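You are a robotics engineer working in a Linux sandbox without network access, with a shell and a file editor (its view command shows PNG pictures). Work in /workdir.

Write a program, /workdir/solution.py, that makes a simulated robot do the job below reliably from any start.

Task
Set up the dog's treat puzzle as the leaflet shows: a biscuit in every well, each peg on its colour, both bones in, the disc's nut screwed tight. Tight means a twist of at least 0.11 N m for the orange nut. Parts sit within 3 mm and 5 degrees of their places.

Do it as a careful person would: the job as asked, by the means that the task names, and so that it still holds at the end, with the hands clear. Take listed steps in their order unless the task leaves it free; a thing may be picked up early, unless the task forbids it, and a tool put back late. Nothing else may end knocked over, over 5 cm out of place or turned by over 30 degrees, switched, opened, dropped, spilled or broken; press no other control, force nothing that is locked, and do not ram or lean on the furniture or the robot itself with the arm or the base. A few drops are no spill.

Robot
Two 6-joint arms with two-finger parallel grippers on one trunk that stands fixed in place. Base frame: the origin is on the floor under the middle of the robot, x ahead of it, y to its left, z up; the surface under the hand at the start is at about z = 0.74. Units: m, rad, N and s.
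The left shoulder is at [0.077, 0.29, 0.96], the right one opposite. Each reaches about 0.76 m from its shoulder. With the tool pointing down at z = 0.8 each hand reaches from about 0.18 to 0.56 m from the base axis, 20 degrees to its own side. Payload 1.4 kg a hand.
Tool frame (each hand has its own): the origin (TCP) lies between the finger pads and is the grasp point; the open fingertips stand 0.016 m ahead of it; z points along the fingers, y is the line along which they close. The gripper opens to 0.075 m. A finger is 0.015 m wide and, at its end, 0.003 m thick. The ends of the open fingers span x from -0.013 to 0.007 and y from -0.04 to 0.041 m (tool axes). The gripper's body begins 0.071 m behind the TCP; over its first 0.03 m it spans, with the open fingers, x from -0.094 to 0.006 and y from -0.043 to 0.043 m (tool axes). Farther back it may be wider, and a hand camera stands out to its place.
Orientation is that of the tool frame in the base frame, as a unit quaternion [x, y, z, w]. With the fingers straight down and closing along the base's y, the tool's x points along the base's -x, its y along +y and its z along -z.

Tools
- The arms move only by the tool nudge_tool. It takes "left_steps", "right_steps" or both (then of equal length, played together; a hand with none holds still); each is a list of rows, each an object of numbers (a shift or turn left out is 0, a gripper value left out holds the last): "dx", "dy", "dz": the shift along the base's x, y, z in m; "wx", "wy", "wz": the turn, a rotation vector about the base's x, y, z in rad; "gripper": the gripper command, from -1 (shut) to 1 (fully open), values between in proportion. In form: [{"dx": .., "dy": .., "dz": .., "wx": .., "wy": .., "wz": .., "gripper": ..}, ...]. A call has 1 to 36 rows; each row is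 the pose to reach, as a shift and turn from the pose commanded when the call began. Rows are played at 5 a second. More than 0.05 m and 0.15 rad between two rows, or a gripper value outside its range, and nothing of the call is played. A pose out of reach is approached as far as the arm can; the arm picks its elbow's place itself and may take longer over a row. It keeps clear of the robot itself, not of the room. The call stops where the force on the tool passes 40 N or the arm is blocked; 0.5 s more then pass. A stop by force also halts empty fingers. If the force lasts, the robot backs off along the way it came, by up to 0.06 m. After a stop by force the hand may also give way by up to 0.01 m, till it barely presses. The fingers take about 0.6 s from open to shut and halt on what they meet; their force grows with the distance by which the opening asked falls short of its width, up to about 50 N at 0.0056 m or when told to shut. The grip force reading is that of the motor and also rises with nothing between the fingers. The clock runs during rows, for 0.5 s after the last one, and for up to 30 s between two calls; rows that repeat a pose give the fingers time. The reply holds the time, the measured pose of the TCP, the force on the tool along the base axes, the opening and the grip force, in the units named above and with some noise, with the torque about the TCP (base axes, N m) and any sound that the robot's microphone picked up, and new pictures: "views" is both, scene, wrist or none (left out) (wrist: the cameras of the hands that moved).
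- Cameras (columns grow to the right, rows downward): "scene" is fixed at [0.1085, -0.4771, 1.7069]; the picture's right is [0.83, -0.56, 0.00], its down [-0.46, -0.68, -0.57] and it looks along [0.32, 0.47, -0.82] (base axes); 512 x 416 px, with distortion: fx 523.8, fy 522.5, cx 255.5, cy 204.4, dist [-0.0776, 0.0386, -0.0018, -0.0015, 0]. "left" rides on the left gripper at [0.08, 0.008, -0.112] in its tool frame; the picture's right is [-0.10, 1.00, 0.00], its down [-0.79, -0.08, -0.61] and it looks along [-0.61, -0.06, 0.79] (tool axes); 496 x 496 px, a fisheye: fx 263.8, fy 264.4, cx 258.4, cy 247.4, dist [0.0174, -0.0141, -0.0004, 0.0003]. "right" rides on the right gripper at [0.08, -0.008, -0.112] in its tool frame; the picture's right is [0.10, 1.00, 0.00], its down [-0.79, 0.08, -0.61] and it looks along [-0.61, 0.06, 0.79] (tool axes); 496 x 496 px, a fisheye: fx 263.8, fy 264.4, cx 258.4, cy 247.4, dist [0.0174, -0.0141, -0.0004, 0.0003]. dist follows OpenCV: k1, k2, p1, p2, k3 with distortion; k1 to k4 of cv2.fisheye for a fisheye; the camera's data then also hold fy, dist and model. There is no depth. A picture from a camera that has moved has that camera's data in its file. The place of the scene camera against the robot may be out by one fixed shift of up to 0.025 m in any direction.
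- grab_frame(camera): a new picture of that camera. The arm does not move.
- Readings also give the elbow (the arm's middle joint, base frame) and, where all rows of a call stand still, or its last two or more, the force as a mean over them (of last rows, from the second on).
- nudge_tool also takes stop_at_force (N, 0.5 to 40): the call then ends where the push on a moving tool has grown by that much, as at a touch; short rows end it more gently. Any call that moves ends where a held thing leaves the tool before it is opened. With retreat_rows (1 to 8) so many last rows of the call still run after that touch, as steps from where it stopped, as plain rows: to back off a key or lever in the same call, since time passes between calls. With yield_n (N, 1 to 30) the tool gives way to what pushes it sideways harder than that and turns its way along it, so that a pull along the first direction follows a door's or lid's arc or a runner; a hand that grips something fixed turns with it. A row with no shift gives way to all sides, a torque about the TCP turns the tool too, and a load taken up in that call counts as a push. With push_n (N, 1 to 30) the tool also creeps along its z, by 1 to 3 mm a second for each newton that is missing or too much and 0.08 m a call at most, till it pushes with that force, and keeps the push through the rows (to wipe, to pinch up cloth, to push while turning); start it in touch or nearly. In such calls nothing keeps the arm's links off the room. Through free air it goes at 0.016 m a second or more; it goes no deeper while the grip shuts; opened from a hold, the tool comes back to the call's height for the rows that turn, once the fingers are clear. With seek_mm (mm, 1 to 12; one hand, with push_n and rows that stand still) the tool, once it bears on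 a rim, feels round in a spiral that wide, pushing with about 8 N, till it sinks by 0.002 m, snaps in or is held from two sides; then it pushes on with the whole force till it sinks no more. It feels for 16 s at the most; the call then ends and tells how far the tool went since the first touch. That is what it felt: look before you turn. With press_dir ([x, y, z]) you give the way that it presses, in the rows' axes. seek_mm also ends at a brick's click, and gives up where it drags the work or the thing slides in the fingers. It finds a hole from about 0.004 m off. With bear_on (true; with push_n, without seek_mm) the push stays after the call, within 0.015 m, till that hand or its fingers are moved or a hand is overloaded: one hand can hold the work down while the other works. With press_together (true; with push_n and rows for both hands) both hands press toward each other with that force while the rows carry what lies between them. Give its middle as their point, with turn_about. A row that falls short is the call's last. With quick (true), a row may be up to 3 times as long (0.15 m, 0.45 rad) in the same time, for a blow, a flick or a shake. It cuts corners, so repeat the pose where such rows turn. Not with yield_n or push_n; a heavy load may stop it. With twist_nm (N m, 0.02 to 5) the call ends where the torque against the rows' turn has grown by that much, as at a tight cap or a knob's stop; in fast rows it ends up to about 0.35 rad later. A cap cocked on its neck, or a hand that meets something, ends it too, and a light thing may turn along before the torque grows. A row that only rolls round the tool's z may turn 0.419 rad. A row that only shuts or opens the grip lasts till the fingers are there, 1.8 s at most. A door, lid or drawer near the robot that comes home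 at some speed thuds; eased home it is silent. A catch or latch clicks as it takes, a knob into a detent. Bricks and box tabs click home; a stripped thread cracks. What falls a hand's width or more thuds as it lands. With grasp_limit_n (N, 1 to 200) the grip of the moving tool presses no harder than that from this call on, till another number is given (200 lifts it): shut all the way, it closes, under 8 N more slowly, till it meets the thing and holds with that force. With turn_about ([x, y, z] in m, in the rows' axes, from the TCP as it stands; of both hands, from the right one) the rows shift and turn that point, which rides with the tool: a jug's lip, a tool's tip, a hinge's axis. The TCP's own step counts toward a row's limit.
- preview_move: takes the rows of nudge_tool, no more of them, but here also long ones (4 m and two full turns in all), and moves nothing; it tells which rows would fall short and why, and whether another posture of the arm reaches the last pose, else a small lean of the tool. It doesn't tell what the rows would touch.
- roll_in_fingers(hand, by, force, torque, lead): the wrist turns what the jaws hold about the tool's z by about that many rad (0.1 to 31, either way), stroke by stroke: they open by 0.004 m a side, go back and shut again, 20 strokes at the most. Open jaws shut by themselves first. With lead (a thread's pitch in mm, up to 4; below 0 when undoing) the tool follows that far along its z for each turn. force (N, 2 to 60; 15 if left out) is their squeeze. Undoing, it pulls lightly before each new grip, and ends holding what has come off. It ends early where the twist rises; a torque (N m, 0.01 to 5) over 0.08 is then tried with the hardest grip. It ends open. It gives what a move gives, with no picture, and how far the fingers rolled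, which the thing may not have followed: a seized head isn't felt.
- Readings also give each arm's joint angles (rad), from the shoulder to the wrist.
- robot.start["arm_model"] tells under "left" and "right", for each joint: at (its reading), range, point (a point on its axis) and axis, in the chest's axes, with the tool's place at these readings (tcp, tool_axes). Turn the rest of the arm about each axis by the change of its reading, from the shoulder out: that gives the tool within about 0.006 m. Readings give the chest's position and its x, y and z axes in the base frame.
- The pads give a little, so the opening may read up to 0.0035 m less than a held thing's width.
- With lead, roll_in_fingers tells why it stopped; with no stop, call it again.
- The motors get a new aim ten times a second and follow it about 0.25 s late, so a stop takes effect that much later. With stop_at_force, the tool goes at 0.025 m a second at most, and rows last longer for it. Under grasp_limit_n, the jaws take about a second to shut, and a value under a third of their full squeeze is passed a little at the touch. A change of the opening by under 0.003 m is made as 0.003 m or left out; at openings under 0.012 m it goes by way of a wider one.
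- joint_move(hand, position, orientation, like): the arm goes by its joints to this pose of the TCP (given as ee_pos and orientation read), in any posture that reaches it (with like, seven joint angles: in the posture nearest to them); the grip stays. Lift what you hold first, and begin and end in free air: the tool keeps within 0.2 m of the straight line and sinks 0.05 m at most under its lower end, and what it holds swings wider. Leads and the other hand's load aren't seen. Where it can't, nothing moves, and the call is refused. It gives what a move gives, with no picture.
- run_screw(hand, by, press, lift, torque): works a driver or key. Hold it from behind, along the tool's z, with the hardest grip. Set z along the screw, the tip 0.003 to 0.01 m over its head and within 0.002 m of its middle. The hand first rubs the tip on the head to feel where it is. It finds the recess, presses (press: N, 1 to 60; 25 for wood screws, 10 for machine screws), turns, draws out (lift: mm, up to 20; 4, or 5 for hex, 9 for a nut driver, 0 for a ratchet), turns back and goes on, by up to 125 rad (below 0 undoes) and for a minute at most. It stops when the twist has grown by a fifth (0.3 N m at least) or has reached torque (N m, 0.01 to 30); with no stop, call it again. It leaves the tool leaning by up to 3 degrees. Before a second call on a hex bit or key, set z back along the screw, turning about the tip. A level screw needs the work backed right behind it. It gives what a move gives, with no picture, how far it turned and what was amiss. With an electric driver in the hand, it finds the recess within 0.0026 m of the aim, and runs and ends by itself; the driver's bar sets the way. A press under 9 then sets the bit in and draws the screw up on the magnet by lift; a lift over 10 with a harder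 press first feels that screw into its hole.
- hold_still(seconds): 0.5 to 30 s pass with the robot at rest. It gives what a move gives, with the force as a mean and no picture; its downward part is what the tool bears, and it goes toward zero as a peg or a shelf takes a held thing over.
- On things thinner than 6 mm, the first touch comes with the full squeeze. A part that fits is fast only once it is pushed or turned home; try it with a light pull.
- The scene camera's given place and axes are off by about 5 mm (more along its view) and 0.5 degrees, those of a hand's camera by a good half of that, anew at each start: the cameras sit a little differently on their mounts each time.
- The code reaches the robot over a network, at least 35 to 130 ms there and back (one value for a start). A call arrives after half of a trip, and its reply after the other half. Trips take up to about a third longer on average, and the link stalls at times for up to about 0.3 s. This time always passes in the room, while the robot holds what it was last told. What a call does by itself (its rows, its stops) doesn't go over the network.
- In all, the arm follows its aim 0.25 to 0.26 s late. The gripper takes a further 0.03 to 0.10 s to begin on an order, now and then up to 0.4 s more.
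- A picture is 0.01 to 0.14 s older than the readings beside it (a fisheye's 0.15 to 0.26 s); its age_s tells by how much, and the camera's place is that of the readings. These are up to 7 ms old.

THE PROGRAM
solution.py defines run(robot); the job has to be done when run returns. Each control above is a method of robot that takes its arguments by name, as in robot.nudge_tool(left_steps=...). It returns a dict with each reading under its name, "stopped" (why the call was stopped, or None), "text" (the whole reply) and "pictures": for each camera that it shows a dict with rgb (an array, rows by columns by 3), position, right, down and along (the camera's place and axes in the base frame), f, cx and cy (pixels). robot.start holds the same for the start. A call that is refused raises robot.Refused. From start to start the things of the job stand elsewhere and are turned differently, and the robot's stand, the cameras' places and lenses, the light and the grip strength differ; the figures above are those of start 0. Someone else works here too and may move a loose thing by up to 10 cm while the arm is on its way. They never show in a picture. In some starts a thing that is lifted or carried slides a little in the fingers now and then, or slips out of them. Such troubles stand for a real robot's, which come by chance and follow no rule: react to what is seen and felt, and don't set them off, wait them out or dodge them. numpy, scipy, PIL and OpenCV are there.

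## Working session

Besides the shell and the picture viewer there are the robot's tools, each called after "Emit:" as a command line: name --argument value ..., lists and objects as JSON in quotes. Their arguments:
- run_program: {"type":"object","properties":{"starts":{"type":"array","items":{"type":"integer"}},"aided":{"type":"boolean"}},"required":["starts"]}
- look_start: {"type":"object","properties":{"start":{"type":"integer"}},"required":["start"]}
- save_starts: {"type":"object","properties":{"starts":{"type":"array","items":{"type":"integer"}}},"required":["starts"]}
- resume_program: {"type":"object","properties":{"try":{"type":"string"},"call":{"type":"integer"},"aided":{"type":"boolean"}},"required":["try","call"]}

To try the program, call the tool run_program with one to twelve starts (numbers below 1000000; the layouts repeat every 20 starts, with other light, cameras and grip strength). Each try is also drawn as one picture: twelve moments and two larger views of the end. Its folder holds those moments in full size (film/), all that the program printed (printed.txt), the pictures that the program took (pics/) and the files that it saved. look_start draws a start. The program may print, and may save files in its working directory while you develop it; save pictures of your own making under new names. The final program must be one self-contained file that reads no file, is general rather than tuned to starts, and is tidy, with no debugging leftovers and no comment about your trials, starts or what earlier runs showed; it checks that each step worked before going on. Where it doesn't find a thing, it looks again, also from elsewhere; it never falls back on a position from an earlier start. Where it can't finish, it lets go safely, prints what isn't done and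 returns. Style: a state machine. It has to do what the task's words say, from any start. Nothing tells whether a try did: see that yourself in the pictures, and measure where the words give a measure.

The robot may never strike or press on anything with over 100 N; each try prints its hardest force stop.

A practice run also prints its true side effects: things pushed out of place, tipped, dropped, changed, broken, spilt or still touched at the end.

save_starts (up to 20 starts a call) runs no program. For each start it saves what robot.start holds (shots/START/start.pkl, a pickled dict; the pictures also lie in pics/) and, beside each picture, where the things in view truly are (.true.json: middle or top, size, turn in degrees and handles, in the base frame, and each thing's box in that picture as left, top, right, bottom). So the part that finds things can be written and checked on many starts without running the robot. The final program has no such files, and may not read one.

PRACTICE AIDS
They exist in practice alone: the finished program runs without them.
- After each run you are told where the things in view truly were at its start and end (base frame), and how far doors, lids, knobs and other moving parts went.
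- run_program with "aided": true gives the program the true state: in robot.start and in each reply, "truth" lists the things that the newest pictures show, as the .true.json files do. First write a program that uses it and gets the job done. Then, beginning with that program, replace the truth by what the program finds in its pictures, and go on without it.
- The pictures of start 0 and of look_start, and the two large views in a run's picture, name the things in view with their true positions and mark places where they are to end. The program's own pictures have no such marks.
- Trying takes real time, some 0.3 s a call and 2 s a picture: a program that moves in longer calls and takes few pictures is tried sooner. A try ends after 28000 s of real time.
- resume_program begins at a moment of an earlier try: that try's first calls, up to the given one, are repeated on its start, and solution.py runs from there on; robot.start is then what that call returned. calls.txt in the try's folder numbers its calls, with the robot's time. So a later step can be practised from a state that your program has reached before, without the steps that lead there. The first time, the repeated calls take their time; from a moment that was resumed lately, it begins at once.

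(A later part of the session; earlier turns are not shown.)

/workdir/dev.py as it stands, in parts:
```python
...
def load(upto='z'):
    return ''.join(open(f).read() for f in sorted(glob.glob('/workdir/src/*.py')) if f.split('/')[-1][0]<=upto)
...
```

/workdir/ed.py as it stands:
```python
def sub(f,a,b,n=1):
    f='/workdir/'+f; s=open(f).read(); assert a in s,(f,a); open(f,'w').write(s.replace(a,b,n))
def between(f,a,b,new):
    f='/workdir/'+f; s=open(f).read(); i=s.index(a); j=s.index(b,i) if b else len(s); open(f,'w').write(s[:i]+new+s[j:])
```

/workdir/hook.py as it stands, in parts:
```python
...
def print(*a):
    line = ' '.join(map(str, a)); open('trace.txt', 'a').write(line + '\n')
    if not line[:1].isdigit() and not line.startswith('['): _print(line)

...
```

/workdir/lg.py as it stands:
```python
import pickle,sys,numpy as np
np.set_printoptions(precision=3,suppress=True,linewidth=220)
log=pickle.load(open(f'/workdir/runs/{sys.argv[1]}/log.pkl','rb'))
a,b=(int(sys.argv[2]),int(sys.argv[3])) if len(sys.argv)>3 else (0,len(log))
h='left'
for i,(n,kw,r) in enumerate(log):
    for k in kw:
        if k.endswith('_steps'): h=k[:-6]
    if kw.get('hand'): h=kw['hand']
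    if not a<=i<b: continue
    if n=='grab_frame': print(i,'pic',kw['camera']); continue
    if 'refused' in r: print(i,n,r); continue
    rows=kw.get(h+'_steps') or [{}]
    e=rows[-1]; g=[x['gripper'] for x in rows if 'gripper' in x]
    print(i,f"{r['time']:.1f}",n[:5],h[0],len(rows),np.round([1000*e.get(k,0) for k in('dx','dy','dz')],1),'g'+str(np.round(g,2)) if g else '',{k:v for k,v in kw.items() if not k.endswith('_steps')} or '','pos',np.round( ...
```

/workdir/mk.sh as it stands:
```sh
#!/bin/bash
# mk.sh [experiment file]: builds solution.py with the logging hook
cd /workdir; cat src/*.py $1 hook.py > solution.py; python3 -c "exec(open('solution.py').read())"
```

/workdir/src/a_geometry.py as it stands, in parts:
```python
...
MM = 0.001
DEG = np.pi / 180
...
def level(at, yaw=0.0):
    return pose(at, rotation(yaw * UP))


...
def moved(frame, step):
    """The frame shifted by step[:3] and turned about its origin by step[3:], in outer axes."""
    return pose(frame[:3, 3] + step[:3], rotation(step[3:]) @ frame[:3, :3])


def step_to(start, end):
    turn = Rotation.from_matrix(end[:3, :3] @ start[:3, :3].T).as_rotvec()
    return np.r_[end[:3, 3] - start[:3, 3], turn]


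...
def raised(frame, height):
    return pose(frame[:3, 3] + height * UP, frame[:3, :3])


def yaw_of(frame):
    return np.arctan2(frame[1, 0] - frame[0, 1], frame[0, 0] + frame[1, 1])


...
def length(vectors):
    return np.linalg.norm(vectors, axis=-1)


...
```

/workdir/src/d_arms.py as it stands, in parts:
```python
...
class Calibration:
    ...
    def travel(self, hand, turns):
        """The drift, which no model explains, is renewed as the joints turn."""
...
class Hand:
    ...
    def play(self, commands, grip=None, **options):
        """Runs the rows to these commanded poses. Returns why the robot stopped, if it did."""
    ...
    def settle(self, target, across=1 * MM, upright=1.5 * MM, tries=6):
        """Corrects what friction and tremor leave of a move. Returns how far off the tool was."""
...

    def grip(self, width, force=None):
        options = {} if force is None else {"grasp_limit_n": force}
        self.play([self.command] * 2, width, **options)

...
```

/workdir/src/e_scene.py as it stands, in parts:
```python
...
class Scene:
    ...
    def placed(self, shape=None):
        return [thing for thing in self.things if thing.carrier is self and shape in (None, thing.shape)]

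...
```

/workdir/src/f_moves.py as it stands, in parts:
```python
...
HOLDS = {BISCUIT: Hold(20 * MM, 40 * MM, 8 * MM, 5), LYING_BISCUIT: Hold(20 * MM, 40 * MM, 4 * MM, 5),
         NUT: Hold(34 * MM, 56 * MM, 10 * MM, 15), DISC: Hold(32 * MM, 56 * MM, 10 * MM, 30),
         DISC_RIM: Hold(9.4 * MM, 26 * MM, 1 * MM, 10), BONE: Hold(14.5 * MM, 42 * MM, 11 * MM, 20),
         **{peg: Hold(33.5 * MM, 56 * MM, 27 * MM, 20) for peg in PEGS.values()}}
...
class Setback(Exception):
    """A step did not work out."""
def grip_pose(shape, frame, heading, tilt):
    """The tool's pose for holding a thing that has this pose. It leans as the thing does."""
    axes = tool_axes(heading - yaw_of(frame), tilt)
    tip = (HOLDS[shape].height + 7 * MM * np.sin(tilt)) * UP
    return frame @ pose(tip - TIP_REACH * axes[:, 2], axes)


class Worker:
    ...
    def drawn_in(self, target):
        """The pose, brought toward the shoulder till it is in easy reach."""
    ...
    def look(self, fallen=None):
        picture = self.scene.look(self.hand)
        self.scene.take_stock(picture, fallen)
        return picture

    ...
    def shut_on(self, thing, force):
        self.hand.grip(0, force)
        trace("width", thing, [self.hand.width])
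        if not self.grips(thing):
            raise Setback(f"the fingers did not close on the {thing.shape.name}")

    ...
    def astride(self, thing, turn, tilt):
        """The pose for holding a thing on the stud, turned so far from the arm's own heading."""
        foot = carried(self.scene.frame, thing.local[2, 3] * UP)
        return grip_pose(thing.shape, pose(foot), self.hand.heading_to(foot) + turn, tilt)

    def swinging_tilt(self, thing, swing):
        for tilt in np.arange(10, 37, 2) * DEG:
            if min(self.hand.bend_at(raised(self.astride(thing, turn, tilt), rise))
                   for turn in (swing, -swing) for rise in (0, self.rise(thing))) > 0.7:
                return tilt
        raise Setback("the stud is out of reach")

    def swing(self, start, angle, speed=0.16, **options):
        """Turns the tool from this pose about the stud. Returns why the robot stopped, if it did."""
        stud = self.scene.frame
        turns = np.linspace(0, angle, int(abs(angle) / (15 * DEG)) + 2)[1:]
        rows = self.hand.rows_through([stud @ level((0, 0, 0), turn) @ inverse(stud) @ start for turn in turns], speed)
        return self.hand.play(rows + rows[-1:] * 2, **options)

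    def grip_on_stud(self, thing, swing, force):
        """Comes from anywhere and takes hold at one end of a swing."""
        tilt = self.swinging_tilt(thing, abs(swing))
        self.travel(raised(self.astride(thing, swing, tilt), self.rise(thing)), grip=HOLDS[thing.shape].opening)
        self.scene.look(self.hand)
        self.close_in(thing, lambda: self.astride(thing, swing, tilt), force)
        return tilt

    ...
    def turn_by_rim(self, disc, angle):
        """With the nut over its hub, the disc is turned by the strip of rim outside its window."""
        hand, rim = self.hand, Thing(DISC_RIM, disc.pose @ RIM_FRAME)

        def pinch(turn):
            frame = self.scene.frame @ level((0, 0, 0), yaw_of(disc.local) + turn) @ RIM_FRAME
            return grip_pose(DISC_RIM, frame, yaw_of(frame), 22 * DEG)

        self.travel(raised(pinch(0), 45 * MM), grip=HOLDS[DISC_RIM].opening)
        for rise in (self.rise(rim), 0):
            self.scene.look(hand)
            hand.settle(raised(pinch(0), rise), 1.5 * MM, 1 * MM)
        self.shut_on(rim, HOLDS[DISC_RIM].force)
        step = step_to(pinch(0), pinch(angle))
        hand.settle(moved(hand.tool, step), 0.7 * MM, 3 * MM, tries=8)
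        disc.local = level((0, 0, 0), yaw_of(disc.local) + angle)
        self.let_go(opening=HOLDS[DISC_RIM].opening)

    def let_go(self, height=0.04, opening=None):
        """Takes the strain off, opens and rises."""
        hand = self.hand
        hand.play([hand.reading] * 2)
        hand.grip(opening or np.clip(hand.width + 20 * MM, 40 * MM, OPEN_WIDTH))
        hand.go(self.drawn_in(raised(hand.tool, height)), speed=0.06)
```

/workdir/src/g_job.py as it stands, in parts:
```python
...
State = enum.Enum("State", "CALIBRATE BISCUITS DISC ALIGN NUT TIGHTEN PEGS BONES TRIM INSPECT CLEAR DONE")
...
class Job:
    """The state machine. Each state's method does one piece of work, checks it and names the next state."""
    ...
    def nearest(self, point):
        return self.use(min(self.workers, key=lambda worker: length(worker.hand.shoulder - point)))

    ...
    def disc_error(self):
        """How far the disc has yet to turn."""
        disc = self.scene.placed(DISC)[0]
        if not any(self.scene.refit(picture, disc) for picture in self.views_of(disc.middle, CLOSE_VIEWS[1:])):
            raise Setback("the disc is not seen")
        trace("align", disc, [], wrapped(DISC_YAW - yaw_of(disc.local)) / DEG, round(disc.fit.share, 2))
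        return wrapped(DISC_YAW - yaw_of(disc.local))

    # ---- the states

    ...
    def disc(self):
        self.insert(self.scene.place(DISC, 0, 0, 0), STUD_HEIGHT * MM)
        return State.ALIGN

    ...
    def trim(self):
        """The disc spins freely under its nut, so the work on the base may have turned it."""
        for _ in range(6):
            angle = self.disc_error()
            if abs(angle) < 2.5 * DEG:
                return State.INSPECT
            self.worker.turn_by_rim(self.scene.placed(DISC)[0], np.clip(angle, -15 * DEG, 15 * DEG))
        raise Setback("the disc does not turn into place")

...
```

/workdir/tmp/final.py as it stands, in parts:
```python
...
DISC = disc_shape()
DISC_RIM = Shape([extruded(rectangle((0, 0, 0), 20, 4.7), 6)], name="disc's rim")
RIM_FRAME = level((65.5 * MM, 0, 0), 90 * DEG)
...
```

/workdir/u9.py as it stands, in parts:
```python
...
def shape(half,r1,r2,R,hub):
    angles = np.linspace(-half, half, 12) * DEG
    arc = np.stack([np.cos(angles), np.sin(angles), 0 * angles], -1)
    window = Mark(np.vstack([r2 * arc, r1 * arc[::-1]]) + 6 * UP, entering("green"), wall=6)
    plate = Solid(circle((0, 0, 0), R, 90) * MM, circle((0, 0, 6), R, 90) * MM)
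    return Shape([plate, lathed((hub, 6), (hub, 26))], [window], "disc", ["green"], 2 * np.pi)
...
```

```bash
cd /workdir && awk '/state  \[\] NUT/{f=1} f' runs/029_start12/trace.txt | grep -v -e settle -e width -e fits | cut -c1-150 | head -50
```

```text
615 state  [] NUT
615 plan nut [662.2, -301.9, 747.0] right [-0.0, 30.0, 56.0, 45.0]
623 take nut [-1.8, -0.6, 0.5, 1.9, 0.5, -0.9] 0.85
631 load nut [6.5, -0.0, 27.6] 0.46
632 DROP nut [458.8, -94.5, 787.4] 13 23
Setback at the nut on the stud: the held thing left the tool
644 truth  [] []
644 known  [] [([483, -84, 753], 0)] 1 0
644 state  [] NUT
647 sits nut [] None
650 sits nut [] None
653 sits nut [] None
656 sits nut [] None
656 plan nut [483.4, -83.9, 739.2] right [87.0, 14.0, 56.0, -43.0]
666 take nut [-1.3, 0.1, -6.7, -0.9, -1.0, -0.6] 0.67
674 take nut [-2.2, 2.1, -7.0, -4.4, 9.1, 1.2] 0.63
682 take nut [-2.0, 1.8, -6.5, 12.6, 3.2, -1.2] 0.61
692 load nut [4.0, -0.2, 31.4] 2.18
695 load nut [4.0, -0.2, 32.0] 2.06
701 plan nut [355.4, 16.7, 735.5] left [-44.0, 22.0, 56.0, 69.0]
709 take nut [-0.5, 1.5, -1.6, 16.0, -2.4, 1.9] 0.7
714 load nut [5.7, 0.1, 26.0] 1.42
717 load nut [5.3, -0.0, 26.3] 0.09
721 load nut [5.2, -0.1, 26.4] 0.31
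721 bring nut [0.4, 0.9, -1.4, -4.6, 2.8, 4.1] [-1.3  0.2 -6.1]
725 load nut [5.1, -0.2, 26.6] 0.56
725 bring nut [1.2, -1.5, 4.3, -2.9, -9.3, -0.8] [-0.9  1.1 -7.4]
729 load nut [5.0, -0.2, 26.7] 0.11
729 bring nut [-0.3, -0.8, 0.9, 0.8, 1.8, -1.1] [-0.4  0.3 -5.2]
732 load nut [5.0, -0.2, 26.6] 0.65
732 sink nut [-1.3, -0.0, -0.4, 3.8, 10.8, -1.9] [-1.9, 0.76, 0.48]
733 nut on nut [1.1, 0.1, 0.2, -3.6, -10.3, 1.9] [-2.1, 0.6, 1.8]
735 pull nut [-0.9, 0.3, 6.9, -1.2, 10.6, 0.4] [-1.1, -0.3, -0.4]
738 load nut [4.9, -0.1, 26.7] 0.36
742 load nut [4.8, -0.2, 26.8] 0.4
742 bring nut [-1.4, -0.5, -2.6, 3.1, 6.2, 2.4] [-0.4  0.3 -4.6]
746 load nut [4.7, -0.2, 27.1] 0.37
746 bring nut [0.3, -0.8, 0.2, 0.1, -6.5, -4.2] [-1.6 -0.1 -6.9]
749 load nut [4.7, -0.2, 27.1] 0.25
749 sink nut [-0.1, -0.4, 4.0, 1.1, -4.2, -4.3] [0.03, 0.14, 0.26]
750 nut on nut [0.1, 0.1, -6.8, -2.0, 2.8, 4.1] [-0.5, 0.7, 1.0]
752 pull nut [-0.3, -0.2, 7.6, -1.9, 6.7, 4.0] [2.6, -1.1, -0.7]
755 load nut [4.6, -0.2, 27.1] 0.37
759 load nut [4.5, -0.2, 27.3] 0.32
759 bring nut [0.0, -0.5, -0.7, 3.0, -4.6, 1.9] [-1.6 -0.1 -6.8]
762 load nut [4.4, -0.2, 27.3] 0.22
762 sink nut [0.3, 1.3, -0.3, 3.7, -0.5, 1.6] [-0.11, 0.04, 2.11]
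763 nut on nut [-0.3, -1.2, 0.2, -4.6, -1.6, -1.7] [0.9, -1.3, 5.2]
765 pull nut [-1.9, 0.5, 6.0, -4.2, 13.7, 2.0] [-1.4, 0.6, -0.4]
Setback at the nut on the stud: the nut does not catch the thread
```

```bash
cd /workdir && python3 lg.py 029_start8 1190 1232 q | cut -c1-230
```

```text
1190 1954.1 nudge r 9 [41.  96.1 49.2]   pos [524.3  63.  901.5] F [2.0, 2.3, 1.3] Tz -0.03 w 0.0426 0.0 ('q', [0.661, 1.066, 0.0, 0.578, 0.941, 1.567, 0.021]) 
1191 1955.2 hold_ r 1 [0 0 0]  {'seconds': 0.5} pos [524.2  62.9 901.2] F [2.9, 1.94, 1.16] Tz -0.02 w 0.0426 0.0 ('q', [0.661, 1.068, 0.0, 0.579, 0.941, 1.566, 0.021]) 
1192 pic right
1193 1958.1 nudge r 10 [ -9.3 -63.8 -68.5] g[-0.31]  pos [511.8   0.  832. ] F [4.6, 2.9, 0.1] Tz -0.03 w 0.0264 0.0 ('q', [0.606, 1.204, 0.0, 0.525, 1.157, 1.77, 0.545]) 
1194 1959.1 hold_ r 1 [0 0 0]  {'seconds': 0.5} pos [510.1  -1.3 829.5] F [3.38, 2.69, 0.87] Tz 0.01 w 0.0264 0.0 ('q', [0.606, 1.204, 0.0, 0.534, 1.157, 1.77, 0.545]) 
1195 pic right
1196 1961.3 nudge r 7 [  5.5   0.6 -23.6]   pos [515.7  -0.6 809. ] F [-0.1, 0.0, 0.4] Tz -0.02 w 0.0264 0.0 ('q', [0.6, 1.257, 0.0, 0.513, 1.127, 1.77, 0.545]) 
1197 1962.5 nudge r 3 [-1.5  2.3  0.7]   pos [512.4  -1.2 799.8] F [-4.2, -4.6, -1.2] Tz 0.04 w 0.0264 0.0 ('q', [0.602, 1.23, 0.0, 0.6, 1.072, 1.77, 0.55]) 
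1198 1964.0 nudge r 4 [-0.9  2.5  6. ]   pos [513.2   0.9 807.9] F [-3.4, -3.4, -1.6] Tz 0.03 w 0.0264 0.1 ('q', [0.606, 1.213, 0.0, 0.604, 1.072, 1.77, 0.552]) 
1199 1965.2 nudge r 3 [-2.2 -0.4  1.8]   pos [513.1   1.2 811.6] F [-3.1, -2.5, 0.2] Tz 0.03 w 0.0264 0.0 ('q', [0.606, 1.216, 0.0, 0.581, 1.091, 1.77, 0.552]) 
1200 1966.4 nudge r 3 [-0.   0.2 -1.6]   pos [513.1   1.8 811.8] F [0.0, -0.6, 0.4] Tz 0.04 w 0.0264 0.0 ('q', [0.607, 1.218, 0.0, 0.576, 1.093, 1.77, 0.552]) 
1201 1967.6 nudge r 3 [-0.2  0.3 -1.2]   pos [511.7   1.2 809.1] F [-0.6, -0.6, 0.3] Tz 0.03 w 0.0264 0.0 ('q', [0.607, 1.21, 0.0, 0.606, 1.077, 1.77, 0.548]) 
1202 1968.7 hold_ r 1 [0 0 0]  {'seconds': 0.5} pos [511.7   1.2 809.1] F [-0.31, -0.43, 0.04] Tz -0.01 w 0.0264 0.1 ('q', [0.607, 1.21, 0.0, 0.606, 1.077, 1.77, 0.548]) 
1203 pic right
1204 1970.5 nudge r 5 [  2.1   2.3 -15.5]   pos [514.4   3.3 797.2] F [-0.4, -1.0, 0.5] Tz -0.02 w 0.0264 0.1 ('q', [0.607, 1.243, 0.0, 0.585, 1.061, 1.77, 0.548]) 
1205 1971.7 nudge r 3 [-0.1 -0.1 -4.1]   pos [514.7   3.6 795.9] F [-0.5, -0.4, 1.5] Tz 0.01 w 0.0264 0.0 ('q', [0.607, 1.234, 0.0, 0.609, 1.04, 1.77, 0.548]) 
1206 1972.9 nudge r 3 [-0.9 -0.6 -3. ]   pos [515.3   4.1 796.1] F [0.9, -0.5, 2.9] Tz -0.03 w 0.0264 0.0 ('q', [0.607, 1.244, 0.0, 0.59, 1.049, 1.766, 0.545]) 
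1207 1974.1 nudge r 3 [-0.8 -0.8 -1.4]   pos [517.1   5.9 796.6] F [6.9, 4.5, 1.8] Tz 0.0 w 0.0264 0.1 ('q', [0.609, 1.262, 0.0, 0.552, 1.066, 1.768, 0.546]) 
1208 1975.4 nudge r 3 [-0.7 -0.2 -2.7]   pos [516.7   5.2 795.9] F [0.5, -1.0, 3.6] Tz -0.02 w 0.0264 0.0 ('q', [0.607, 1.257, 0.0, 0.564, 1.059, 1.768, 0.545]) 
1209 1978.0 nudge r 10 [-23.4 -16.2 -30.5]   pos [515.7   3.4 795. ] F [0.6, 0.4, 10.4] Tz 0.01 w 0.0264 0.1 ('q', [0.607, 1.271, 0.0, 0.539, 1.082, 1.773, 0.55]) 
1210 1980.2 nudge r 2 [0. 0. 0.] g[-1.] {'grasp_limit_n': 10} pos [516.1   8.1 794.9] F [0.25, 0.45, 8.72] Tz 0.01 w 0.0003 1.9 ('q', [0.607, 1.274, 0.0, 0.534, 1.075, 1.756, 0.555]) 
1211 nudge_tool {'refused': 'row 1 steps farther than a row can; nothing moved'}
1212 1983.4 nudge r 11 [ 26.9  79.7 140.7]   pos [516.5  64.2 891.6] F [1.9, 0.8, 0.7] Tz -0.02 w 0.0 0.1 ('q', [0.668, 1.108, 0.0, 0.522, 0.998, 1.56, 0.028]) 
1213 1984.5 hold_ r 1 [0 0 0]  {'seconds': 0.5} pos [516.5  64.2 891.7] F [2.05, 0.97, 0.64] Tz 0.0 w 0.0 0.0 ('q', [0.668, 1.108, 0.0, 0.522, 0.998, 1.56, 0.028]) 
1214 pic right
1215 1987.2 nudge r 9 [-11.7 -68.5 -66.6] g[-0.31]  pos [501.   -0.6 828.8] F [-0.8, 0.5, 0.3] Tz 0.02 w 0.0261 0.0 ('q', [0.613, 1.166, 0.0, 0.611, 1.136, 1.761, 0.55]) 
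1216 1988.3 hold_ r 1 [0 0 0]  {'seconds': 0.5} pos [501.   -0.6 828.8] F [-0.88, -0.53, 0.08] Tz 0.0 w 0.0261 0.0 ('q', [0.613, 1.166, 0.0, 0.611, 1.136, 1.761, 0.55]) 
1217 pic right
1218 1990.5 nudge r 7 [  5.2   0.1 -24.9]   pos [507.9   0.7 805.1] F [-0.4, 0.0, 0.4] Tz 0.01 w 0.0261 0.0 ('q', [0.607, 1.234, 0.0, 0.571, 1.11, 1.761, 0.55]) 
1219 1991.7 nudge r 3 [2.6 1.7 2.7]   pos [508.7   0.4 802.9] F [-2.7, -1.0, -0.4] Tz 0.01 w 0.0261 0.1 ('q', [0.607, 1.225, 0.0, 0.599, 1.086, 1.766, 0.552]) 
1220 1993.3 nudge r 4 [0.8 0.6 4.6]   pos [513.    2.2 810.3] F [-6.8, -3.8, -0.5] Tz -0.05 w 0.0261 0.1 ('q', [0.606, 1.22, 0.0, 0.578, 1.089, 1.77, 0.555]) 
1221 1995.1 nudge r 8 [10.6  7.   0.3]   pos [509.8   0.6 793.3] F [3.3, 2.0, -1.6] Tz 0.0 w 0.0261 0.1 ('q', [0.607, 1.384, 0.0, 0.316, 1.246, 1.77, 0.555]) 
1222 1996.1 nudge r 2 [0. 0. 0.]   pos [513.3   3.2 796.2] F [2.82, 2.32, -1.28] Tz -0.01 w 0.0261 0.1 ('q', [0.607, 1.381, 0.0, 0.312, 1.234, 1.77, 0.555]) 
1223 1997.2 nudge r 2 [0. 0. 0.] g[0.23]  pos [516.8   8.7 809.2] F [0.67, 0.37, -0.25] Tz -0.04 w 0.0462 0.1 ('q', [0.611, 1.339, 0.0, 0.346, 1.206, 1.763, 0.557]) 
1224 1999.3 nudge r 7 [-6.9  0.7 55.1]   pos [507.2   2.7 853.4] F [-5.0, -4.0, -3.0] Tz -0.03 w 0.0462 0.1 ('q', [0.613, 1.154, 0.0, 0.541, 1.178, 1.768, 0.559]) 
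1225 2001.6 nudge r 8 [ 7.5  7.  42.8]   pos [517.1  14.7 910. ] F [-2.6, -2.3, -0.5] Tz 0.01 w 0.0462 0.1 ('q', [0.593, 1.082, 0.0, 0.473, 1.166, 1.548, 0.026]) 
1226 2002.6 hold_ r 1 [0 0 0]  {'seconds': 0.5} pos [517.9  13.6 910.3] F [0.9, 0.79, 0.66] Tz 0.0 w 0.0462 0.1 ('q', [0.592, 1.082, 0.0, 0.475, 1.166, 1.548, 0.026]) 
1227 pic right
1228 2005.9 nudge r 11 [ -0.9  -1.1 -18.3]   pos [517.4  14.1 896.1] F [-1.7, -1.5, 0.0] Tz -0.01 w 0.0462 0.0 ('q', [0.51, 1.215, 0.0, 0.286, 1.321, 1.075, -0.805]) 
1229 2009.2 nudge r 11 [ 4.2 50.6  2.3]   pos [519.   60.8 891.6] F [-6.8, -5.4, -0.5] Tz 0.07 w 0.0462 0.0 ('q', [0.656, 1.058, 0.0, 0.63, 0.923, 1.539, 0.014]) 
1230 2010.3 hold_ r 1 [0 0 0]  {'seconds': 0.5} pos [518.8  60.5 891.8] F [-1.52, -1.41, -0.38] Tz 0.0 w 0.0462 0.1 ('q', [0.656, 1.056, 0.0, 0.63, 0.927, 1.539, 0.016]) 
1231 pic right
```

```bash
cd /workdir && python3 - <<'E'
from ed import *
between('src/f_moves.py', '    def swinging_tilt(', '    def swing(', '''    def easy_tilt(self, thing, poses, least=10):
        """The least tilt at which the holds poses(tilt) on a thing, and the rise from them, are in easy reach."""
        for tilt in np.arange(least, 41, 2) * DEG:
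            ways = [raised(way, rise) for way in poses(tilt) for rise in (0, self.rise(thing))]
            if min(map(self.hand.bend_at, ways)) > 0.7:
                return tilt
        raise Setback(f"the {thing.shape.name} is out of reach")

''')
sub('src/f_moves.py', '''        tilt = self.swinging_tilt(thing, abs(swing))
''', '''        tilt = self.easy_tilt(thing, lambda tilt: [self.astride(thing, turn, tilt) for turn in (swing, -swing)])
''')
between('src/f_moves.py', '        def pinch(turn):', '        disc.local = level((0, 0, 0), yaw_of(disc.local) + angle)', '''        def pinch(turn, tilt):
            frame = self.scene.frame @ level((0, 0, 0), yaw_of(disc.local) + turn) @ RIM_FRAME
            return grip_pose(DISC_RIM, frame, yaw_of(frame), tilt)

        tilt = self.easy_tilt(rim, lambda tilt: [pinch(0, tilt), pinch(angle, tilt)], least=22)
        self.travel(self.drawn_in(raised(pinch(0, tilt), 45 * MM)), grip=HOLDS[DISC_RIM].opening)
        for rise in (self.rise(rim), 0):
            self.scene.look(hand)
            hand.settle(raised(pinch(0, tilt), rise), 1.5 * MM, 1 * MM)
            if length(step_to(hand.tool, raised(pinch(0, tilt), rise))[:3]) > 5 * MM:
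                raise Setback("the fingers do not get to the disc's rim")
        self.shut_on(rim, HOLDS[DISC_RIM].force)
        hand.settle(moved(hand.tool, step_to(pinch(0, tilt), pinch(angle, tilt))), 0.7 * MM, 3 * MM, tries=8)
''')
sub('src/f_moves.py', '''        hand.play([hand.reading] * 2)
''', '''        hand.relax()
''')
sub('src/d_arms.py', '''    def grip(self, width, force=None):
''', '''    def relax(self):
        """Brings the command back to where the tool is."""
        step = step_to(self.command, self.reading)
        count = int(max(length(step[:3]) / (30 * MM), length(step[3:]) / 0.1)) + 1
        self.play([moved(self.command, step * min(k / count, 1)) for k in range(1, count + 2)])

    def grip(self, width, force=None):
''')
sub('src/g_job.py', '''        for _ in range(6):
            angle = self.disc_error()
            if abs(angle) < 2.5 * DEG:
                return State.INSPECT
            self.worker.turn_by_rim(self.scene.placed(DISC)[0], np.clip(angle, -15 * DEG, 15 * DEG))
''', '''        disc = self.scene.placed(DISC)[0]
        for _ in range(6):
            angle = self.disc_error()
            if abs(angle) < 2.5 * DEG:
                return State.INSPECT
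            self.nearest((disc.pose @ RIM_FRAME)[:3, 3]).turn_by_rim(disc, np.clip(angle, -15 * DEG, 15 * DEG))
''')
E
cat x5.py; cat mkstate.py; grep -n "align\|TRIM" runs/029_start8/trace.txt | head -20
```

```text
def run(robot):
    job = restore(robot); sc = job.scene; L, R = job.workers
    disc = sc.placed(DISC)[0]
    def truth():
        return [(t['name'], t['yaw'], t['centre']) for t in TRUTH if 'disc' in t['name'] or 'nut' in t['name'] or 'puzzle' in t['name']]
    for k, (w, off) in enumerate([(R, 0), (R, 6), (R, 0), (L, -6), (L, 0), (L, 0)]):
        job.use(w)
        angle = job.disc_error()
        trace('truth', None, [], truth())
        w.turn_by_rim(disc, angle + off * DEG)
    job.disc_error()
    trace('truth', None, [], truth())
    job.worker.park()
# mkstate.py run call: replays a try up to a call and writes tmp/state_<run>_<call>.py with restore(robot) -> Job
import sys,os,pickle,base64,zlib
from replay import *
import numpy as np
run,call=sys.argv[1],int(sys.argv[2])
os.makedirs('/workdir/tmp/w',exist_ok=True)
g={'__name__':'s'}; exec(compile(open(f'/workdir/runs/{run}/solution.py').read(),'solution.py','exec'),g)
g['trace']=lambda *a:None; g['print']=lambda *a:None
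R=Replay(run,call); R.env=g
job=g['Job'](R)
try: job.run()
except End as e: print('END',e)
sc=job.scene
start={k:v for k,v in R.start.items() if k!='pictures'}
start['pictures']={k:{a:b for a,b in v.items() if a!='rgb'} for k,v in R.start['pictures'].items()}
hands=[w.hand for w in job.workers]
st=dict(start=start,values=sc.calibration.values,cov=sc.calibration.covariance,wells=job.empty_wells,worker=job.workers.index(job.worker),
  hands=[{k:getattr(h,k) for k in ('angles','slack','gains','reading','width','command','lag')} for h in hands],
  things=[(t.shape.name,t.local,None if t.carrier is None else 'board' if t.carrier is sc else hands.index(t.carrier)) for t in sc.things])
open(f'/workdir/tmp/state_{run}_{call}.py','w').write('''

def restore(robot):
    import pickle, base64, zlib
    st = pickle.loads(zlib.decompress(base64.b64decode(%r)))
    robot.start = st['start']
    job = Job(robot); sc = job.scene
    sc.calibration.values, sc.calibration.covariance = st['values'], st['cov']
    job.empty_wells, job.worker = st['wells'], job.workers[st['worker']]
    for w, h in zip(job.workers, st['hands']): vars(w.hand).update(h)
    shapes = {s.name: s for s in (BISCUIT, NUT, DISC, BONE, *PEGS.values())}
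    for n, local, c in st['things']:
        t = Thing(shapes[n], local); t.carrier = None if c is None else sc if c == 'board' else job.workers[c].hand
        sc.things.append(t)
    return job
''' % base64.b64encode(zlib.compress(pickle.dumps(st))).decode())
300:648 align disc [] 82.48 0.9
305:665 align disc [] 1.36 0.93
601:1190 state  [] TRIM
602:1193 align disc [] -2.98 0.86
610:1211 state  [] TRIM
611:1215 align disc [] -3.0 0.86
616:1229 state  [] TRIM
617:1232 align disc [] -2.96 0.87
623:1251 state  [] TRIM
624:1254 align disc [] -2.66 0.87
629:1280 state  [] TRIM
630:1283 align disc [] -2.03 0.88
```

```bash
cd /workdir && cat > x7.py <<'E'

def run(robot):
    job = Job(robot)
    job.empty_wells = []
    sign = 1 if robot.start['left_ft_force'][0] > 0 else -1
    align = job.align
    def off():
        globals()['DISC_YAW'] = (-90 + 9 * sign) * DEG
        try: return align()
        finally: globals()['DISC_YAW'] = -90 * DEG
    job.steps[State.ALIGN] = off
    job.steps[State.TIGHTEN] = lambda: State.TRIM
    job.steps[State.INSPECT] = lambda: State.CLEAR
    job.run()
E
./mk.sh x7.py
```

```text
(no output)
```

Emit:
run_program --starts '[8,14,5]' --aided true

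```text
start 8: the program ran to its end; ended at 345 s after 238 calls; force stops 0; side effects: none; picture: runs/030_start8/film.png
truly, at the start (base frame, m): treat puzzle base middle [0.53, 0.085, 0.779], turned -90.0 degrees; dog biscuit middle [0.44, -0.187, 0.757], turned -168.0 degrees; dog biscuit middle [0.452, -0.242, 0.757], turned -128.0 degrees; dog biscuit middle [0.464, -0.297, 0.757], turned -88.0 degrees; dog biscuit middle [0.493, -0.179, 0.757], turned -48.0 degrees; dog biscuit middle [0.504, -0.234, 0.757], turned -8.0 degrees; dog biscuit middle [0.516, -0.289, 0.757], turned 32.0 degrees; dog biscuit middle [0.545, -0.171, 0.757], turned 72.0 degrees; dog biscuit middle [0.557, -0.226, 0.757], turned 112.0 degrees; dog biscuit middle [0.569, -0.281, 0.757], turned 152.0 degrees; red peg middle [0.462, 0.368, 0.769], turned -168.0 degrees; yellow peg middle [0.449, 0.433, 0.769], turned -168.0 degrees; blue peg middle [0.476, 0.303, 0.769], turned -168.0 degrees; bone lid middle [0.635, -0.142, 0.76], turned -78.0 degrees; bone lid middle [0.651, -0.215, 0.76], turned -78.0 degrees; green disc middle [0.609, 0.399, 0.761], turned -138.0 degrees
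truly, at the end (base frame, m): treat puzzle base middle [0.53, 0.083, 0.779], turned -90.0 degrees; dog biscuit middle [0.44, -0.187, 0.757], turned -168.0 degrees; dog biscuit middle [0.452, -0.242, 0.757], turned -128.0 degrees; dog biscuit middle [0.464, -0.297, 0.757], turned -88.0 degrees; dog biscuit middle [0.493, -0.179, 0.757], turned -48.0 degrees; dog biscuit middle [0.504, -0.234, 0.757], turned -8.0 degrees; dog biscuit middle [0.516, -0.289, 0.757], turned 32.0 degrees; dog biscuit middle [0.545, -0.171, 0.757], turned 72.0 degrees; dog biscuit middle [0.557, -0.226, 0.757], turned 112.0 degrees; dog biscuit middle [0.569, -0.281, 0.757], turned 152.0 degrees; red peg middle [0.462, 0.368, 0.769], turned -168.0 degrees; yellow peg middle [0.449, 0.433, 0.769], turned -168.0 degrees; blue peg middle [0.476, 0.303, 0.769], turned -168.0 degrees; bone lid middle [0.635, -0.142, 0.76], turned -78.0 degrees; bone lid middle [0.649, -0.21, 0.76], turned -85.0 degrees; green disc middle [0.529, 0.082, 0.79], turned -90.0 degrees
None state  [] CALIBRATE

start 14: the program ran to its end; ended at 319 s after 207 calls; force stops 0; side effects: none; picture: runs/030_start14/film.png
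truly, at the start (base frame, m): treat puzzle base middle [0.53, 0.085, 0.779], turned -90.0 degrees; dog biscuit middle [0.44, -0.19, 0.757], turned -168.0 degrees; dog biscuit middle [0.452, -0.245, 0.757], turned -128.0 degrees; dog biscuit middle [0.463, -0.3, 0.757], turned -88.0 degrees; dog biscuit middle [0.493, -0.182, 0.757], turned -48.0 degrees; dog biscuit middle [0.504, -0.237, 0.757], turned -8.0 degrees; dog biscuit middle [0.516, -0.292, 0.757], turned 32.0 degrees; dog biscuit middle [0.545, -0.174, 0.757], turned 72.0 degrees; dog biscuit middle [0.557, -0.229, 0.757], turned 112.0 degrees; dog biscuit middle [0.568, -0.284, 0.757], turned 152.0 degrees; red peg middle [0.461, 0.397, 0.769], turned -168.0 degrees; yellow peg middle [0.447, 0.461, 0.769], turned -168.0 degrees; blue peg middle [0.474, 0.332, 0.769], turned -168.0 degrees; bone lid middle [0.635, -0.145, 0.76], turned -78.0 degrees; bone lid middle [0.65, -0.219, 0.76], turned -78.0 degrees; green disc middle [0.607, 0.429, 0.761], turned -138.0 degrees
truly, at the end (base frame, m): treat puzzle base middle [0.53, 0.085, 0.779], turned -90.0 degrees; dog biscuit middle [0.44, -0.19, 0.757], turned -168.0 degrees; dog biscuit middle [0.452, -0.245, 0.757], turned -128.0 degrees; dog biscuit middle [0.463, -0.3, 0.757], turned -88.0 degrees; dog biscuit middle [0.493, -0.182, 0.757], turned -48.0 degrees; dog biscuit middle [0.504, -0.237, 0.757], turned -8.0 degrees; dog biscuit middle [0.516, -0.292, 0.757], turned 32.0 degrees; dog biscuit middle [0.545, -0.174, 0.757], turned 72.0 degrees; dog biscuit middle [0.557, -0.229, 0.757], turned 112.0 degrees; dog biscuit middle [0.568, -0.284, 0.757], turned 152.0 degrees; red peg middle [0.461, 0.397, 0.769], turned -168.0 degrees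; yellow peg middle [0.447, 0.461, 0.769], turned -168.0 degrees; blue peg middle [0.474, 0.332, 0.769], turned -168.0 degrees; bone lid middle [0.635, -0.145, 0.76], turned -78.0 degrees; bone lid middle [0.65, -0.219, 0.76], turned -78.0 degrees; green disc middle [0.53, 0.084, 0.79], turned -90.0 degrees
None state  [] CALIBRATE

start 5: the program ran to its end; ended at 360 s after 237 calls; force stops 0; side effects: none; picture: runs/030_start5/film.png
truly, at the start (base frame, m): treat puzzle base middle [0.53, 0.085, 0.779], turned -90.0 degrees; dog biscuit middle [0.44, -0.196, 0.757], turned -167.0 degrees; dog biscuit middle [0.453, -0.25, 0.757], turned -127.0 degrees; dog biscuit middle [0.466, -0.305, 0.757], turned -87.0 degrees; dog biscuit middle [0.492, -0.186, 0.757], turned -47.0 degrees; dog biscuit middle [0.505, -0.241, 0.757], turned -7.0 degrees; dog biscuit middle [0.518, -0.295, 0.757], turned 33.0 degrees; dog biscuit middle [0.544, -0.177, 0.757], turned 73.0 degrees; dog biscuit middle [0.557, -0.231, 0.757], turned 113.0 degrees; dog biscuit middle [0.57, -0.286, 0.757], turned 153.0 degrees; red peg middle [0.462, 0.368, 0.769], turned -168.0 degrees; yellow peg middle [0.449, 0.433, 0.769], turned -168.0 degrees; blue peg middle [0.476, 0.303, 0.769], turned -168.0 degrees; bone lid middle [0.634, -0.145, 0.76], turned -77.0 degrees; bone lid middle [0.651, -0.218, 0.76], turned -77.0 degrees; green disc middle [0.609, 0.399, 0.761], turned -138.0 degrees
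truly, at the end (base frame, m): treat puzzle base middle [0.53, 0.085, 0.779], turned -90.0 degrees; dog biscuit middle [0.44, -0.196, 0.757], turned -167.0 degrees; dog biscuit middle [0.453, -0.25, 0.757], turned -127.0 degrees; dog biscuit middle [0.466, -0.305, 0.757], turned -87.0 degrees; dog biscuit middle [0.492, -0.186, 0.757], turned -47.0 degrees; dog biscuit middle [0.505, -0.241, 0.757], turned -7.0 degrees; dog biscuit middle [0.518, -0.295, 0.757], turned 33.0 degrees; dog biscuit middle [0.544, -0.177, 0.757], turned 73.0 degrees; dog biscuit middle [0.557, -0.231, 0.757], turned 113.0 degrees; dog biscuit middle [0.57, -0.286, 0.757], turned 153.0 degrees; red peg middle [0.462, 0.368, 0.769], turned -168.0 degrees; yellow peg middle [0.449, 0.433, 0.769], turned -168.0 degrees; blue peg middle [0.476, 0.303, 0.769], turned -168.0 degrees; bone lid middle [0.634, -0.145, 0.76], turned -77.0 degrees; bone lid middle [0.651, -0.218, 0.76], turned -77.0 degrees; green disc middle [0.53, 0.085, 0.79], turned -91.0 degrees
None state  [] CALIBRATE
```

```bash
cd /workdir; for s in 8 14 5; do echo "== $s"; awk '/state  \[\] DISC/{f=1} f' runs/030_start$s/trace.txt | grep -v -e fits -e ' load ' | cut -c1-120 | awk '/TRIM/{t=1} t || /plan|slide|sink|pull|align|nut on/'; done
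```

```text
== 8
68 plan disc [612.1, 400.5, 751.7] left [10.0, 22.0, 56.0, -35.0]
101 sink disc [-0.7, -0.5, -26.8, 0.6, 5.6, -0.6] [1.09, -0.67, 6.5]
101 slide disc [-0.7, -0.5, -26.8, 0.6, 5.6, -0.6] [0. 0.] [1.09, -0.67, 6.5]
104 sink disc [-0.7, -0.5, -26.9, -0.0, 5.1, -1.0] [1.15, -0.78, 6.12]
104 slide disc [-0.7, -0.5, -26.9, -0.0, 5.1, -1.0] [0. 0.] [1.15, -0.78, 6.12]
109 sink disc [-0.5, -0.4, -0.6, 4.9, 1.9, -3.1] [-0.31, -0.61, 2.22]
118 align disc [] 74.07 0.89
135 align disc [] -1.83 0.89
155 align disc [] -1.07 0.9
155 plan nut [669.8, -270.7, 744.7] right [3.0, 36.0, 56.0, 42.0]
176 plan nut [367.2, 5.2, 740.3] left [-44.0, 18.0, 56.0, 69.0]
210 sink nut [-0.1, 0.0, 0.6, 6.7, -7.3, -1.3] [-1.4, 0.63, 1.67]
211 nut on nut [0.4, 0.7, -0.8, -4.4, 1.8, 1.1] [0.0, -0.6, 2.9]
213 pull nut [0.4, -0.2, 1.8, 2.9, 6.8, -2.0] [2.1, -1.6, -3.2]
217 state  [] TRIM
220 align disc [] 8.07 0.9
225 settle  [-0.5, -0.6, 0.7, 1.5, 1.1, -2.0] 2
228 settle  [-1.0, -0.0, -0.6, 3.4, 3.4, -1.7] 1
229 width disc's rim [9.9]
232 settle  [0.2, 0.5, -0.5, -1.8, -1.5, 1.2] 3
238 align disc [] -0.01 0.9
238 state  [] INSPECT
238 state  [] CLEAR
== 14
68 plan disc [612.9, 426.1, 753.0] left [13.0, 22.0, 56.0, -37.0]
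94 sink disc [0.5, -0.5, -0.5, 1.3, -3.4, 1.7] [-1.02, 0.27, 0.19]
103 align disc [] 76.62 0.88
121 align disc [] 0.59 0.9
121 plan nut [669.6, -276.8, 746.7] right [2.0, 30.0, 56.0, 42.0]
143 plan nut [368.3, 3.1, 741.7] left [-44.0, 16.0, 56.0, 69.0]
172 sink nut [-0.4, -0.2, 0.8, 2.9, -3.3, 1.1] [2.67, -2.17, 3.29]
173 nut on nut [0.7, 0.7, -1.3, -0.6, -3.1, -0.0] [1.3, -1.6, 3.8]
175 pull nut [-0.0, 0.2, 1.2, 2.0, 1.6, 0.3] [-1.6, 0.1, -3.4]
179 state  [] TRIM
182 align disc [] 9.43 0.89
188 settle  [-1.4, -0.2, 0.9, 0.8, 3.0, -1.4] 3
192 settle  [-0.5, -0.1, -0.8, 1.6, 1.7, 0.9] 2
193 width disc's rim [9.8]
201 settle  [0.7, -0.2, 0.2, -1.6, -2.8, -0.1] 7
207 align disc [] 0.39 0.91
207 state  [] INSPECT
207 state  [] CLEAR
== 5
68 plan disc [615.6, 398.1, 751.5] left [10.0, 18.0, 56.0, -34.0]
95 sink disc [-0.7, 0.5, -20.7, -2.2, 1.9, 0.2] [0.9, -0.31, 7.06]
95 slide disc [-0.7, 0.5, -20.7, -2.2, 1.9, 0.2] [0. 0.] [0.9, -0.31, 7.06]
98 sink disc [-0.7, 0.5, -20.7, -1.5, 4.6, 0.8] [-0.74, 0.52, 6.2]
98 slide disc [-0.7, 0.5, -20.7, -1.5, 4.6, 0.8] [0. 0.] [-0.74, 0.52, 6.2]
102 sink disc [-0.6, 0.6, -0.4, -5.6, 2.0, 4.5] [-1.56, 0.65, 2.49]
111 align disc [] 73.09 0.97
130 align disc [] 0.94 0.91
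130 plan nut [673.3, -275.7, 746.7] right [2.0, 36.0, 56.0, 42.0]
154 plan nut [368.2, 3.1, 742.2] left [-44.0, 12.0, 56.0, 70.0]
190 sink nut [-1.7, 0.3, -6.3, 3.2, 9.1, -3.1] [1.91, -1.07, 2.94]
190 slide nut [-1.7, 0.3, -6.3, 3.2, 9.1, -3.1] [0. 0.] [1.91, -1.07, 2.94]
191 slide nut [-0.7, -0.0, -6.7, 4.0, 10.0, -4.9] [-1.7  0.3] [2.2, -0.9, 2.6]
194 sink nut [-0.9, 0.0, -6.5, 3.6, 12.8, -3.3] [-0.28, 0.28, 2.35]
194 slide nut [-0.9, 0.0, -6.5, 3.6, 12.8, -3.3] [0. 0.] [-0.28, 0.28, 2.35]
198 sink nut [-3.2, 2.5, -6.6, 11.3, 18.0, 4.1] [0.07, 0.14, 2.46]
198 slide nut [-3.2, 2.5, -6.6, 11.3, 18.0, 4.1] [0. 0.] [0.07, 0.14, 2.46]
199 slide nut [-1.5, 1.5, -7.0, 12.8, 23.0, 1.4] [-3.2  2.5] [3.2, -0.9, 1.4]
200 slide nut [-1.4, 1.5, -7.1, 15.9, 29.0, 1.4] [-4.7  4. ] [2.8, -1.6, 0.8]
201 slide nut [0.8, 0.1, -5.9, 15.1, 27.7, 1.0] [-6.1  5.5] [0.8, -0.6, -0.4]
205 sink nut [-0.2, -0.2, -5.5, 13.8, 5.9, 1.3] [-3.94, 1.57, 0.19]
206 nut on nut [0.1, 0.1, 0.1, -5.2, -11.4, -4.1] [1.6, -1.3, 2.9]
208 pull nut [0.1, 0.8, 1.9, 2.9, 5.7, -0.3] [-1.3, -0.2, -3.8]
212 state  [] TRIM
215 align disc [] 9.87 0.91
222 settle  [0.1, -0.4, -0.3, -3.4, 1.0, -0.6] 4
226 settle  [-0.8, 0.8, -0.7, 0.3, 2.9, 0.8] 2
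227 width disc's rim [9.6]
231 settle  [0.1, -0.3, -0.2, 0.1, -0.1, -7.0] 4
237 align disc [] 1.01 0.94
237 state  [] INSPECT
237 state  [] CLEAR
```

```bash
cd /workdir && cat > u21.py <<'E'
import pickle,sys,numpy as np
log=pickle.load(open(f'/workdir/runs/{sys.argv[1]}/log.pkl','rb'))
last={}
for i,(n,kw,r) in enumerate(log):
    for t in r.get('truth') or []:
        if any(k in t['name'] for k in sys.argv[2:]):
            key=t['name']+('' if 'bone' not in t['name'] else str(t['centre'][1]<-0.18))
            v=(tuple(t['centre']),t['yaw'],t['tilt'])
            if last.get(key)!=v: print(i,key,v); last[key]=v
E
python3 u21.py 030_start8 puzzle bone; sed -n '/state  \[\] NUT/,/nut on/p' runs/030_start8/trace.txt | grep -v fits | head -30 | cut -c1-120;  python3 lg.py 030_start8 155 176 q | cut -c1-220
```

```text
0 treat puzzle base ((0.53, 0.085, 0.779), -90.0, 0)
0 bone lidFalse ((0.635, -0.142, 0.76), -78.0, 0)
0 bone lidTrue ((0.651, -0.215, 0.76), -78.0, 0)
83 treat puzzle base ((0.53, 0.083, 0.779), -90.0, 0)
167 bone lidTrue ((0.649, -0.21, 0.76), -85.0, 0)
155 state  [] NUT
155 plan nut [669.8, -270.7, 744.7] right [3.0, 36.0, 56.0, 42.0]
160 settle  [-0.7, 0.1, -2.1, -2.0, 1.1, 7.3] 1
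163 take nut [0.2, 0.3, -0.9, -3.4, -1.8, 7.4] 0.94
163 settle  [0.2, 0.3, -0.9, -3.4, -1.8, 7.4] 0
164 width nut [33.0]
167 load nut [5.7, 0.1, 24.5] 0.66
170 load nut [5.9, 0.1, 24.2] 0.29
176 plan nut [367.2, 5.2, 740.3] left [-44.0, 18.0, 56.0, 69.0]
181 settle  [-0.3, -1.9, 2.2, 11.2, -9.5, -8.3] 1
184 take nut [-1.3, -0.9, -0.2, 10.3, -10.5, -6.5] 0.89
187 settle  [-0.4, -0.3, 1.5, -2.6, 0.9, 0.9] 3
188 width nut [33.0]
191 load nut [1.9, -0.1, 24.6] 1.43
194 load nut [2.0, -0.1, 24.4] 0.46
198 load nut [2.0, -0.2, 24.4] 0.17
198 bring nut [1.7, 0.7, -0.1, -2.8, 0.9, 5.2] [-1.3 -0.2 -2.8]
202 load nut [2.0, -0.2, 24.4] 0.2
202 bring nut [1.2, -0.9, 2.0, -2.8, -2.0, -0.4] [ 0.3  0.4 -2.9]
206 load nut [2.0, -0.2, 24.4] 0.17
206 bring nut [-0.9, -0.0, -1.9, 0.3, 3.0, -0.7] [ 0.9 -0.1 -1.9]
210 load nut [2.1, -0.2, 24.8] 0.57
210 sink nut [-0.1, 0.0, 0.6, 6.7, -7.3, -1.3] [-1.4, 0.63, 1.67]
211 nut on nut [0.4, 0.7, -0.8, -4.4, 1.8, 1.1] [0.0, -0.6, 2.9]
155 223.6 nudge l 19 [-232.2  351.7   51.7]   pos [301.1 437.7 952.1] F [0.8, -0.8, -0.3] Tz 0.0 w 0.0502 0.0 ('q', [-0.524, 0.215, 0.0, 1.703, 1.246, 1.559, -0.017]) 
156 227.6 nudge r 17 [ 358.2  161.3 -175.7] g[0.49]  pos [ 661.7 -272.   793.8] F [2.4, -0.4, 0.5] Tz 0.01 w 0.0561 0.0 ('q', [0.044, 1.189, 0.0, 0.766, 0.637, 1.574, 0.042]) 
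157 228.6 hold_ r 1 [0 0 0]  {'seconds': 0.5} pos [ 661.  -272.2  790.3] F [3.49, -0.17, 0.9] Tz -0.01 w 0.0561 0.0 ('q', [0.044, 1.187, 0.0, 0.785, 0.621, 1.573, 0.04]) 
158 pic right
159 230.5 nudge r 3 [-0.1 -2.  -1. ]   pos [ 660.3 -272.1  786.5] F [-9.3, -1.0, 0.3] Tz -0.01 w 0.0561 0.0 ('q', [0.044, 1.199, 0.0, 0.773, 0.628, 1.573, 0.038]) 
160 232.1 nudge r 5 [  0.    0.2 -25.3]   pos [ 660.3 -272.4  763.6] F [0.7, -0.6, 0.5] Tz -0.04 w 0.0561 0.1 ('q', [0.044, 1.23, 0.0, 0.803, 0.567, 1.573, 0.038]) 
161 233.1 hold_ r 1 [0 0 0]  {'seconds': 0.5} pos [ 660.3 -272.4  763.6] F [-0.12, -0.2, 0.41] Tz -0.01 w 0.0561 0.1 ('q', [0.044, 1.23, 0.0, 0.803, 0.567, 1.573, 0.038]) 
162 pic right
163 235.8 nudge r 2 [0. 0. 0.] g[-1.] {'grasp_limit_n': 15} pos [ 659.1 -272.1  759.9] F [-1.04, -0.2, 0.18] Tz -0.02 w 0.033 14.3 ('q', [0.044, 1.229, 0.0, 0.822, 0.55, 1.567, 0.031]) 
164 237.4 nudge r 5 [-0.4 -0.1 26.2]   pos [ 657.8 -271.4  777.5] F [0.5, -0.5, -1.4] Tz 0.0 w 0.033 14.2 ('q', [0.045, 1.213, 0.0, 0.778, 0.621, 1.569, 0.031]) 
165 238.4 hold_ r 1 [0 0 0]  {'seconds': 0.5} pos [ 657.9 -271.4  777.6] F [0.45, -0.1, -0.73] Tz 0.02 w 0.033 13.9 ('q', [0.045, 1.213, 0.0, 0.778, 0.621, 1.569, 0.031]) 
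166 pic right
167 243.8 nudge r 22 [-301.6  256.7  -19.9]   pos [357.6 -16.3 766.6] F [1.8, 2.5, -0.8] Tz -0.08 w 0.033 13.7 ('q', [0.752, 0.553, 0.0, 2.107, -0.059, 1.553, 0.019]) 
168 244.8 hold_ r 1 [0 0 0]  {'seconds': 0.5} pos [356.6 -15.1 766. ] F [0.46, -0.12, 0.75] Tz -0.02 w 0.033 13.5 ('q', [0.756, 0.555, 0.0, 2.107, -0.061, 1.555, 0.021]) 
169 pic right
170 247.1 nudge r 7 [  0.2   0.3 -21.4]   pos [359.7 -12.4 750.6] F [-1.0, -0.9, 0.6] Tz 0.01 w 0.033 13.6 ('q', [0.756, 0.609, 0.0, 2.107, -0.124, 1.555, 0.021]) 
171 248.5 nudge r 4 [2.  2.7 7.7]   pos [360.  -12.2 750.8] F [0.9, -0.1, -0.6] Tz 0.02 w 0.033 13.8 ('q', [0.756, 0.609, 0.0, 2.108, -0.129, 1.555, 0.021]) 
172 249.8 nudge r 2 [0. 0. 0.] g[0.49]  pos [360.1 -12.3 750.8] F [0.28, 0.5, -0.42] Tz -0.01 w 0.0561 0.0 ('q', [0.756, 0.607, 0.0, 2.108, -0.129, 1.555, 0.021]) 
173 251.6 nudge r 6 [ 0.2 -0.2 38.7]   pos [358.  -14.7 786.8] F [0.5, -0.4, -0.9] Tz -0.03 w 0.0561 0.1 ('q', [0.756, 0.496, 0.0, 2.094, 0.002, 1.555, 0.021]) 
174 252.7 hold_ r 1 [0 0 0]  {'seconds': 0.5} pos [358.  -14.6 786.8] F [-0.1, -0.03, -0.95] Tz 0.04 w 0.0561 0.1 ('q', [0.756, 0.496, 0.0, 2.094, 0.002, 1.555, 0.021]) 
175 pic right
```

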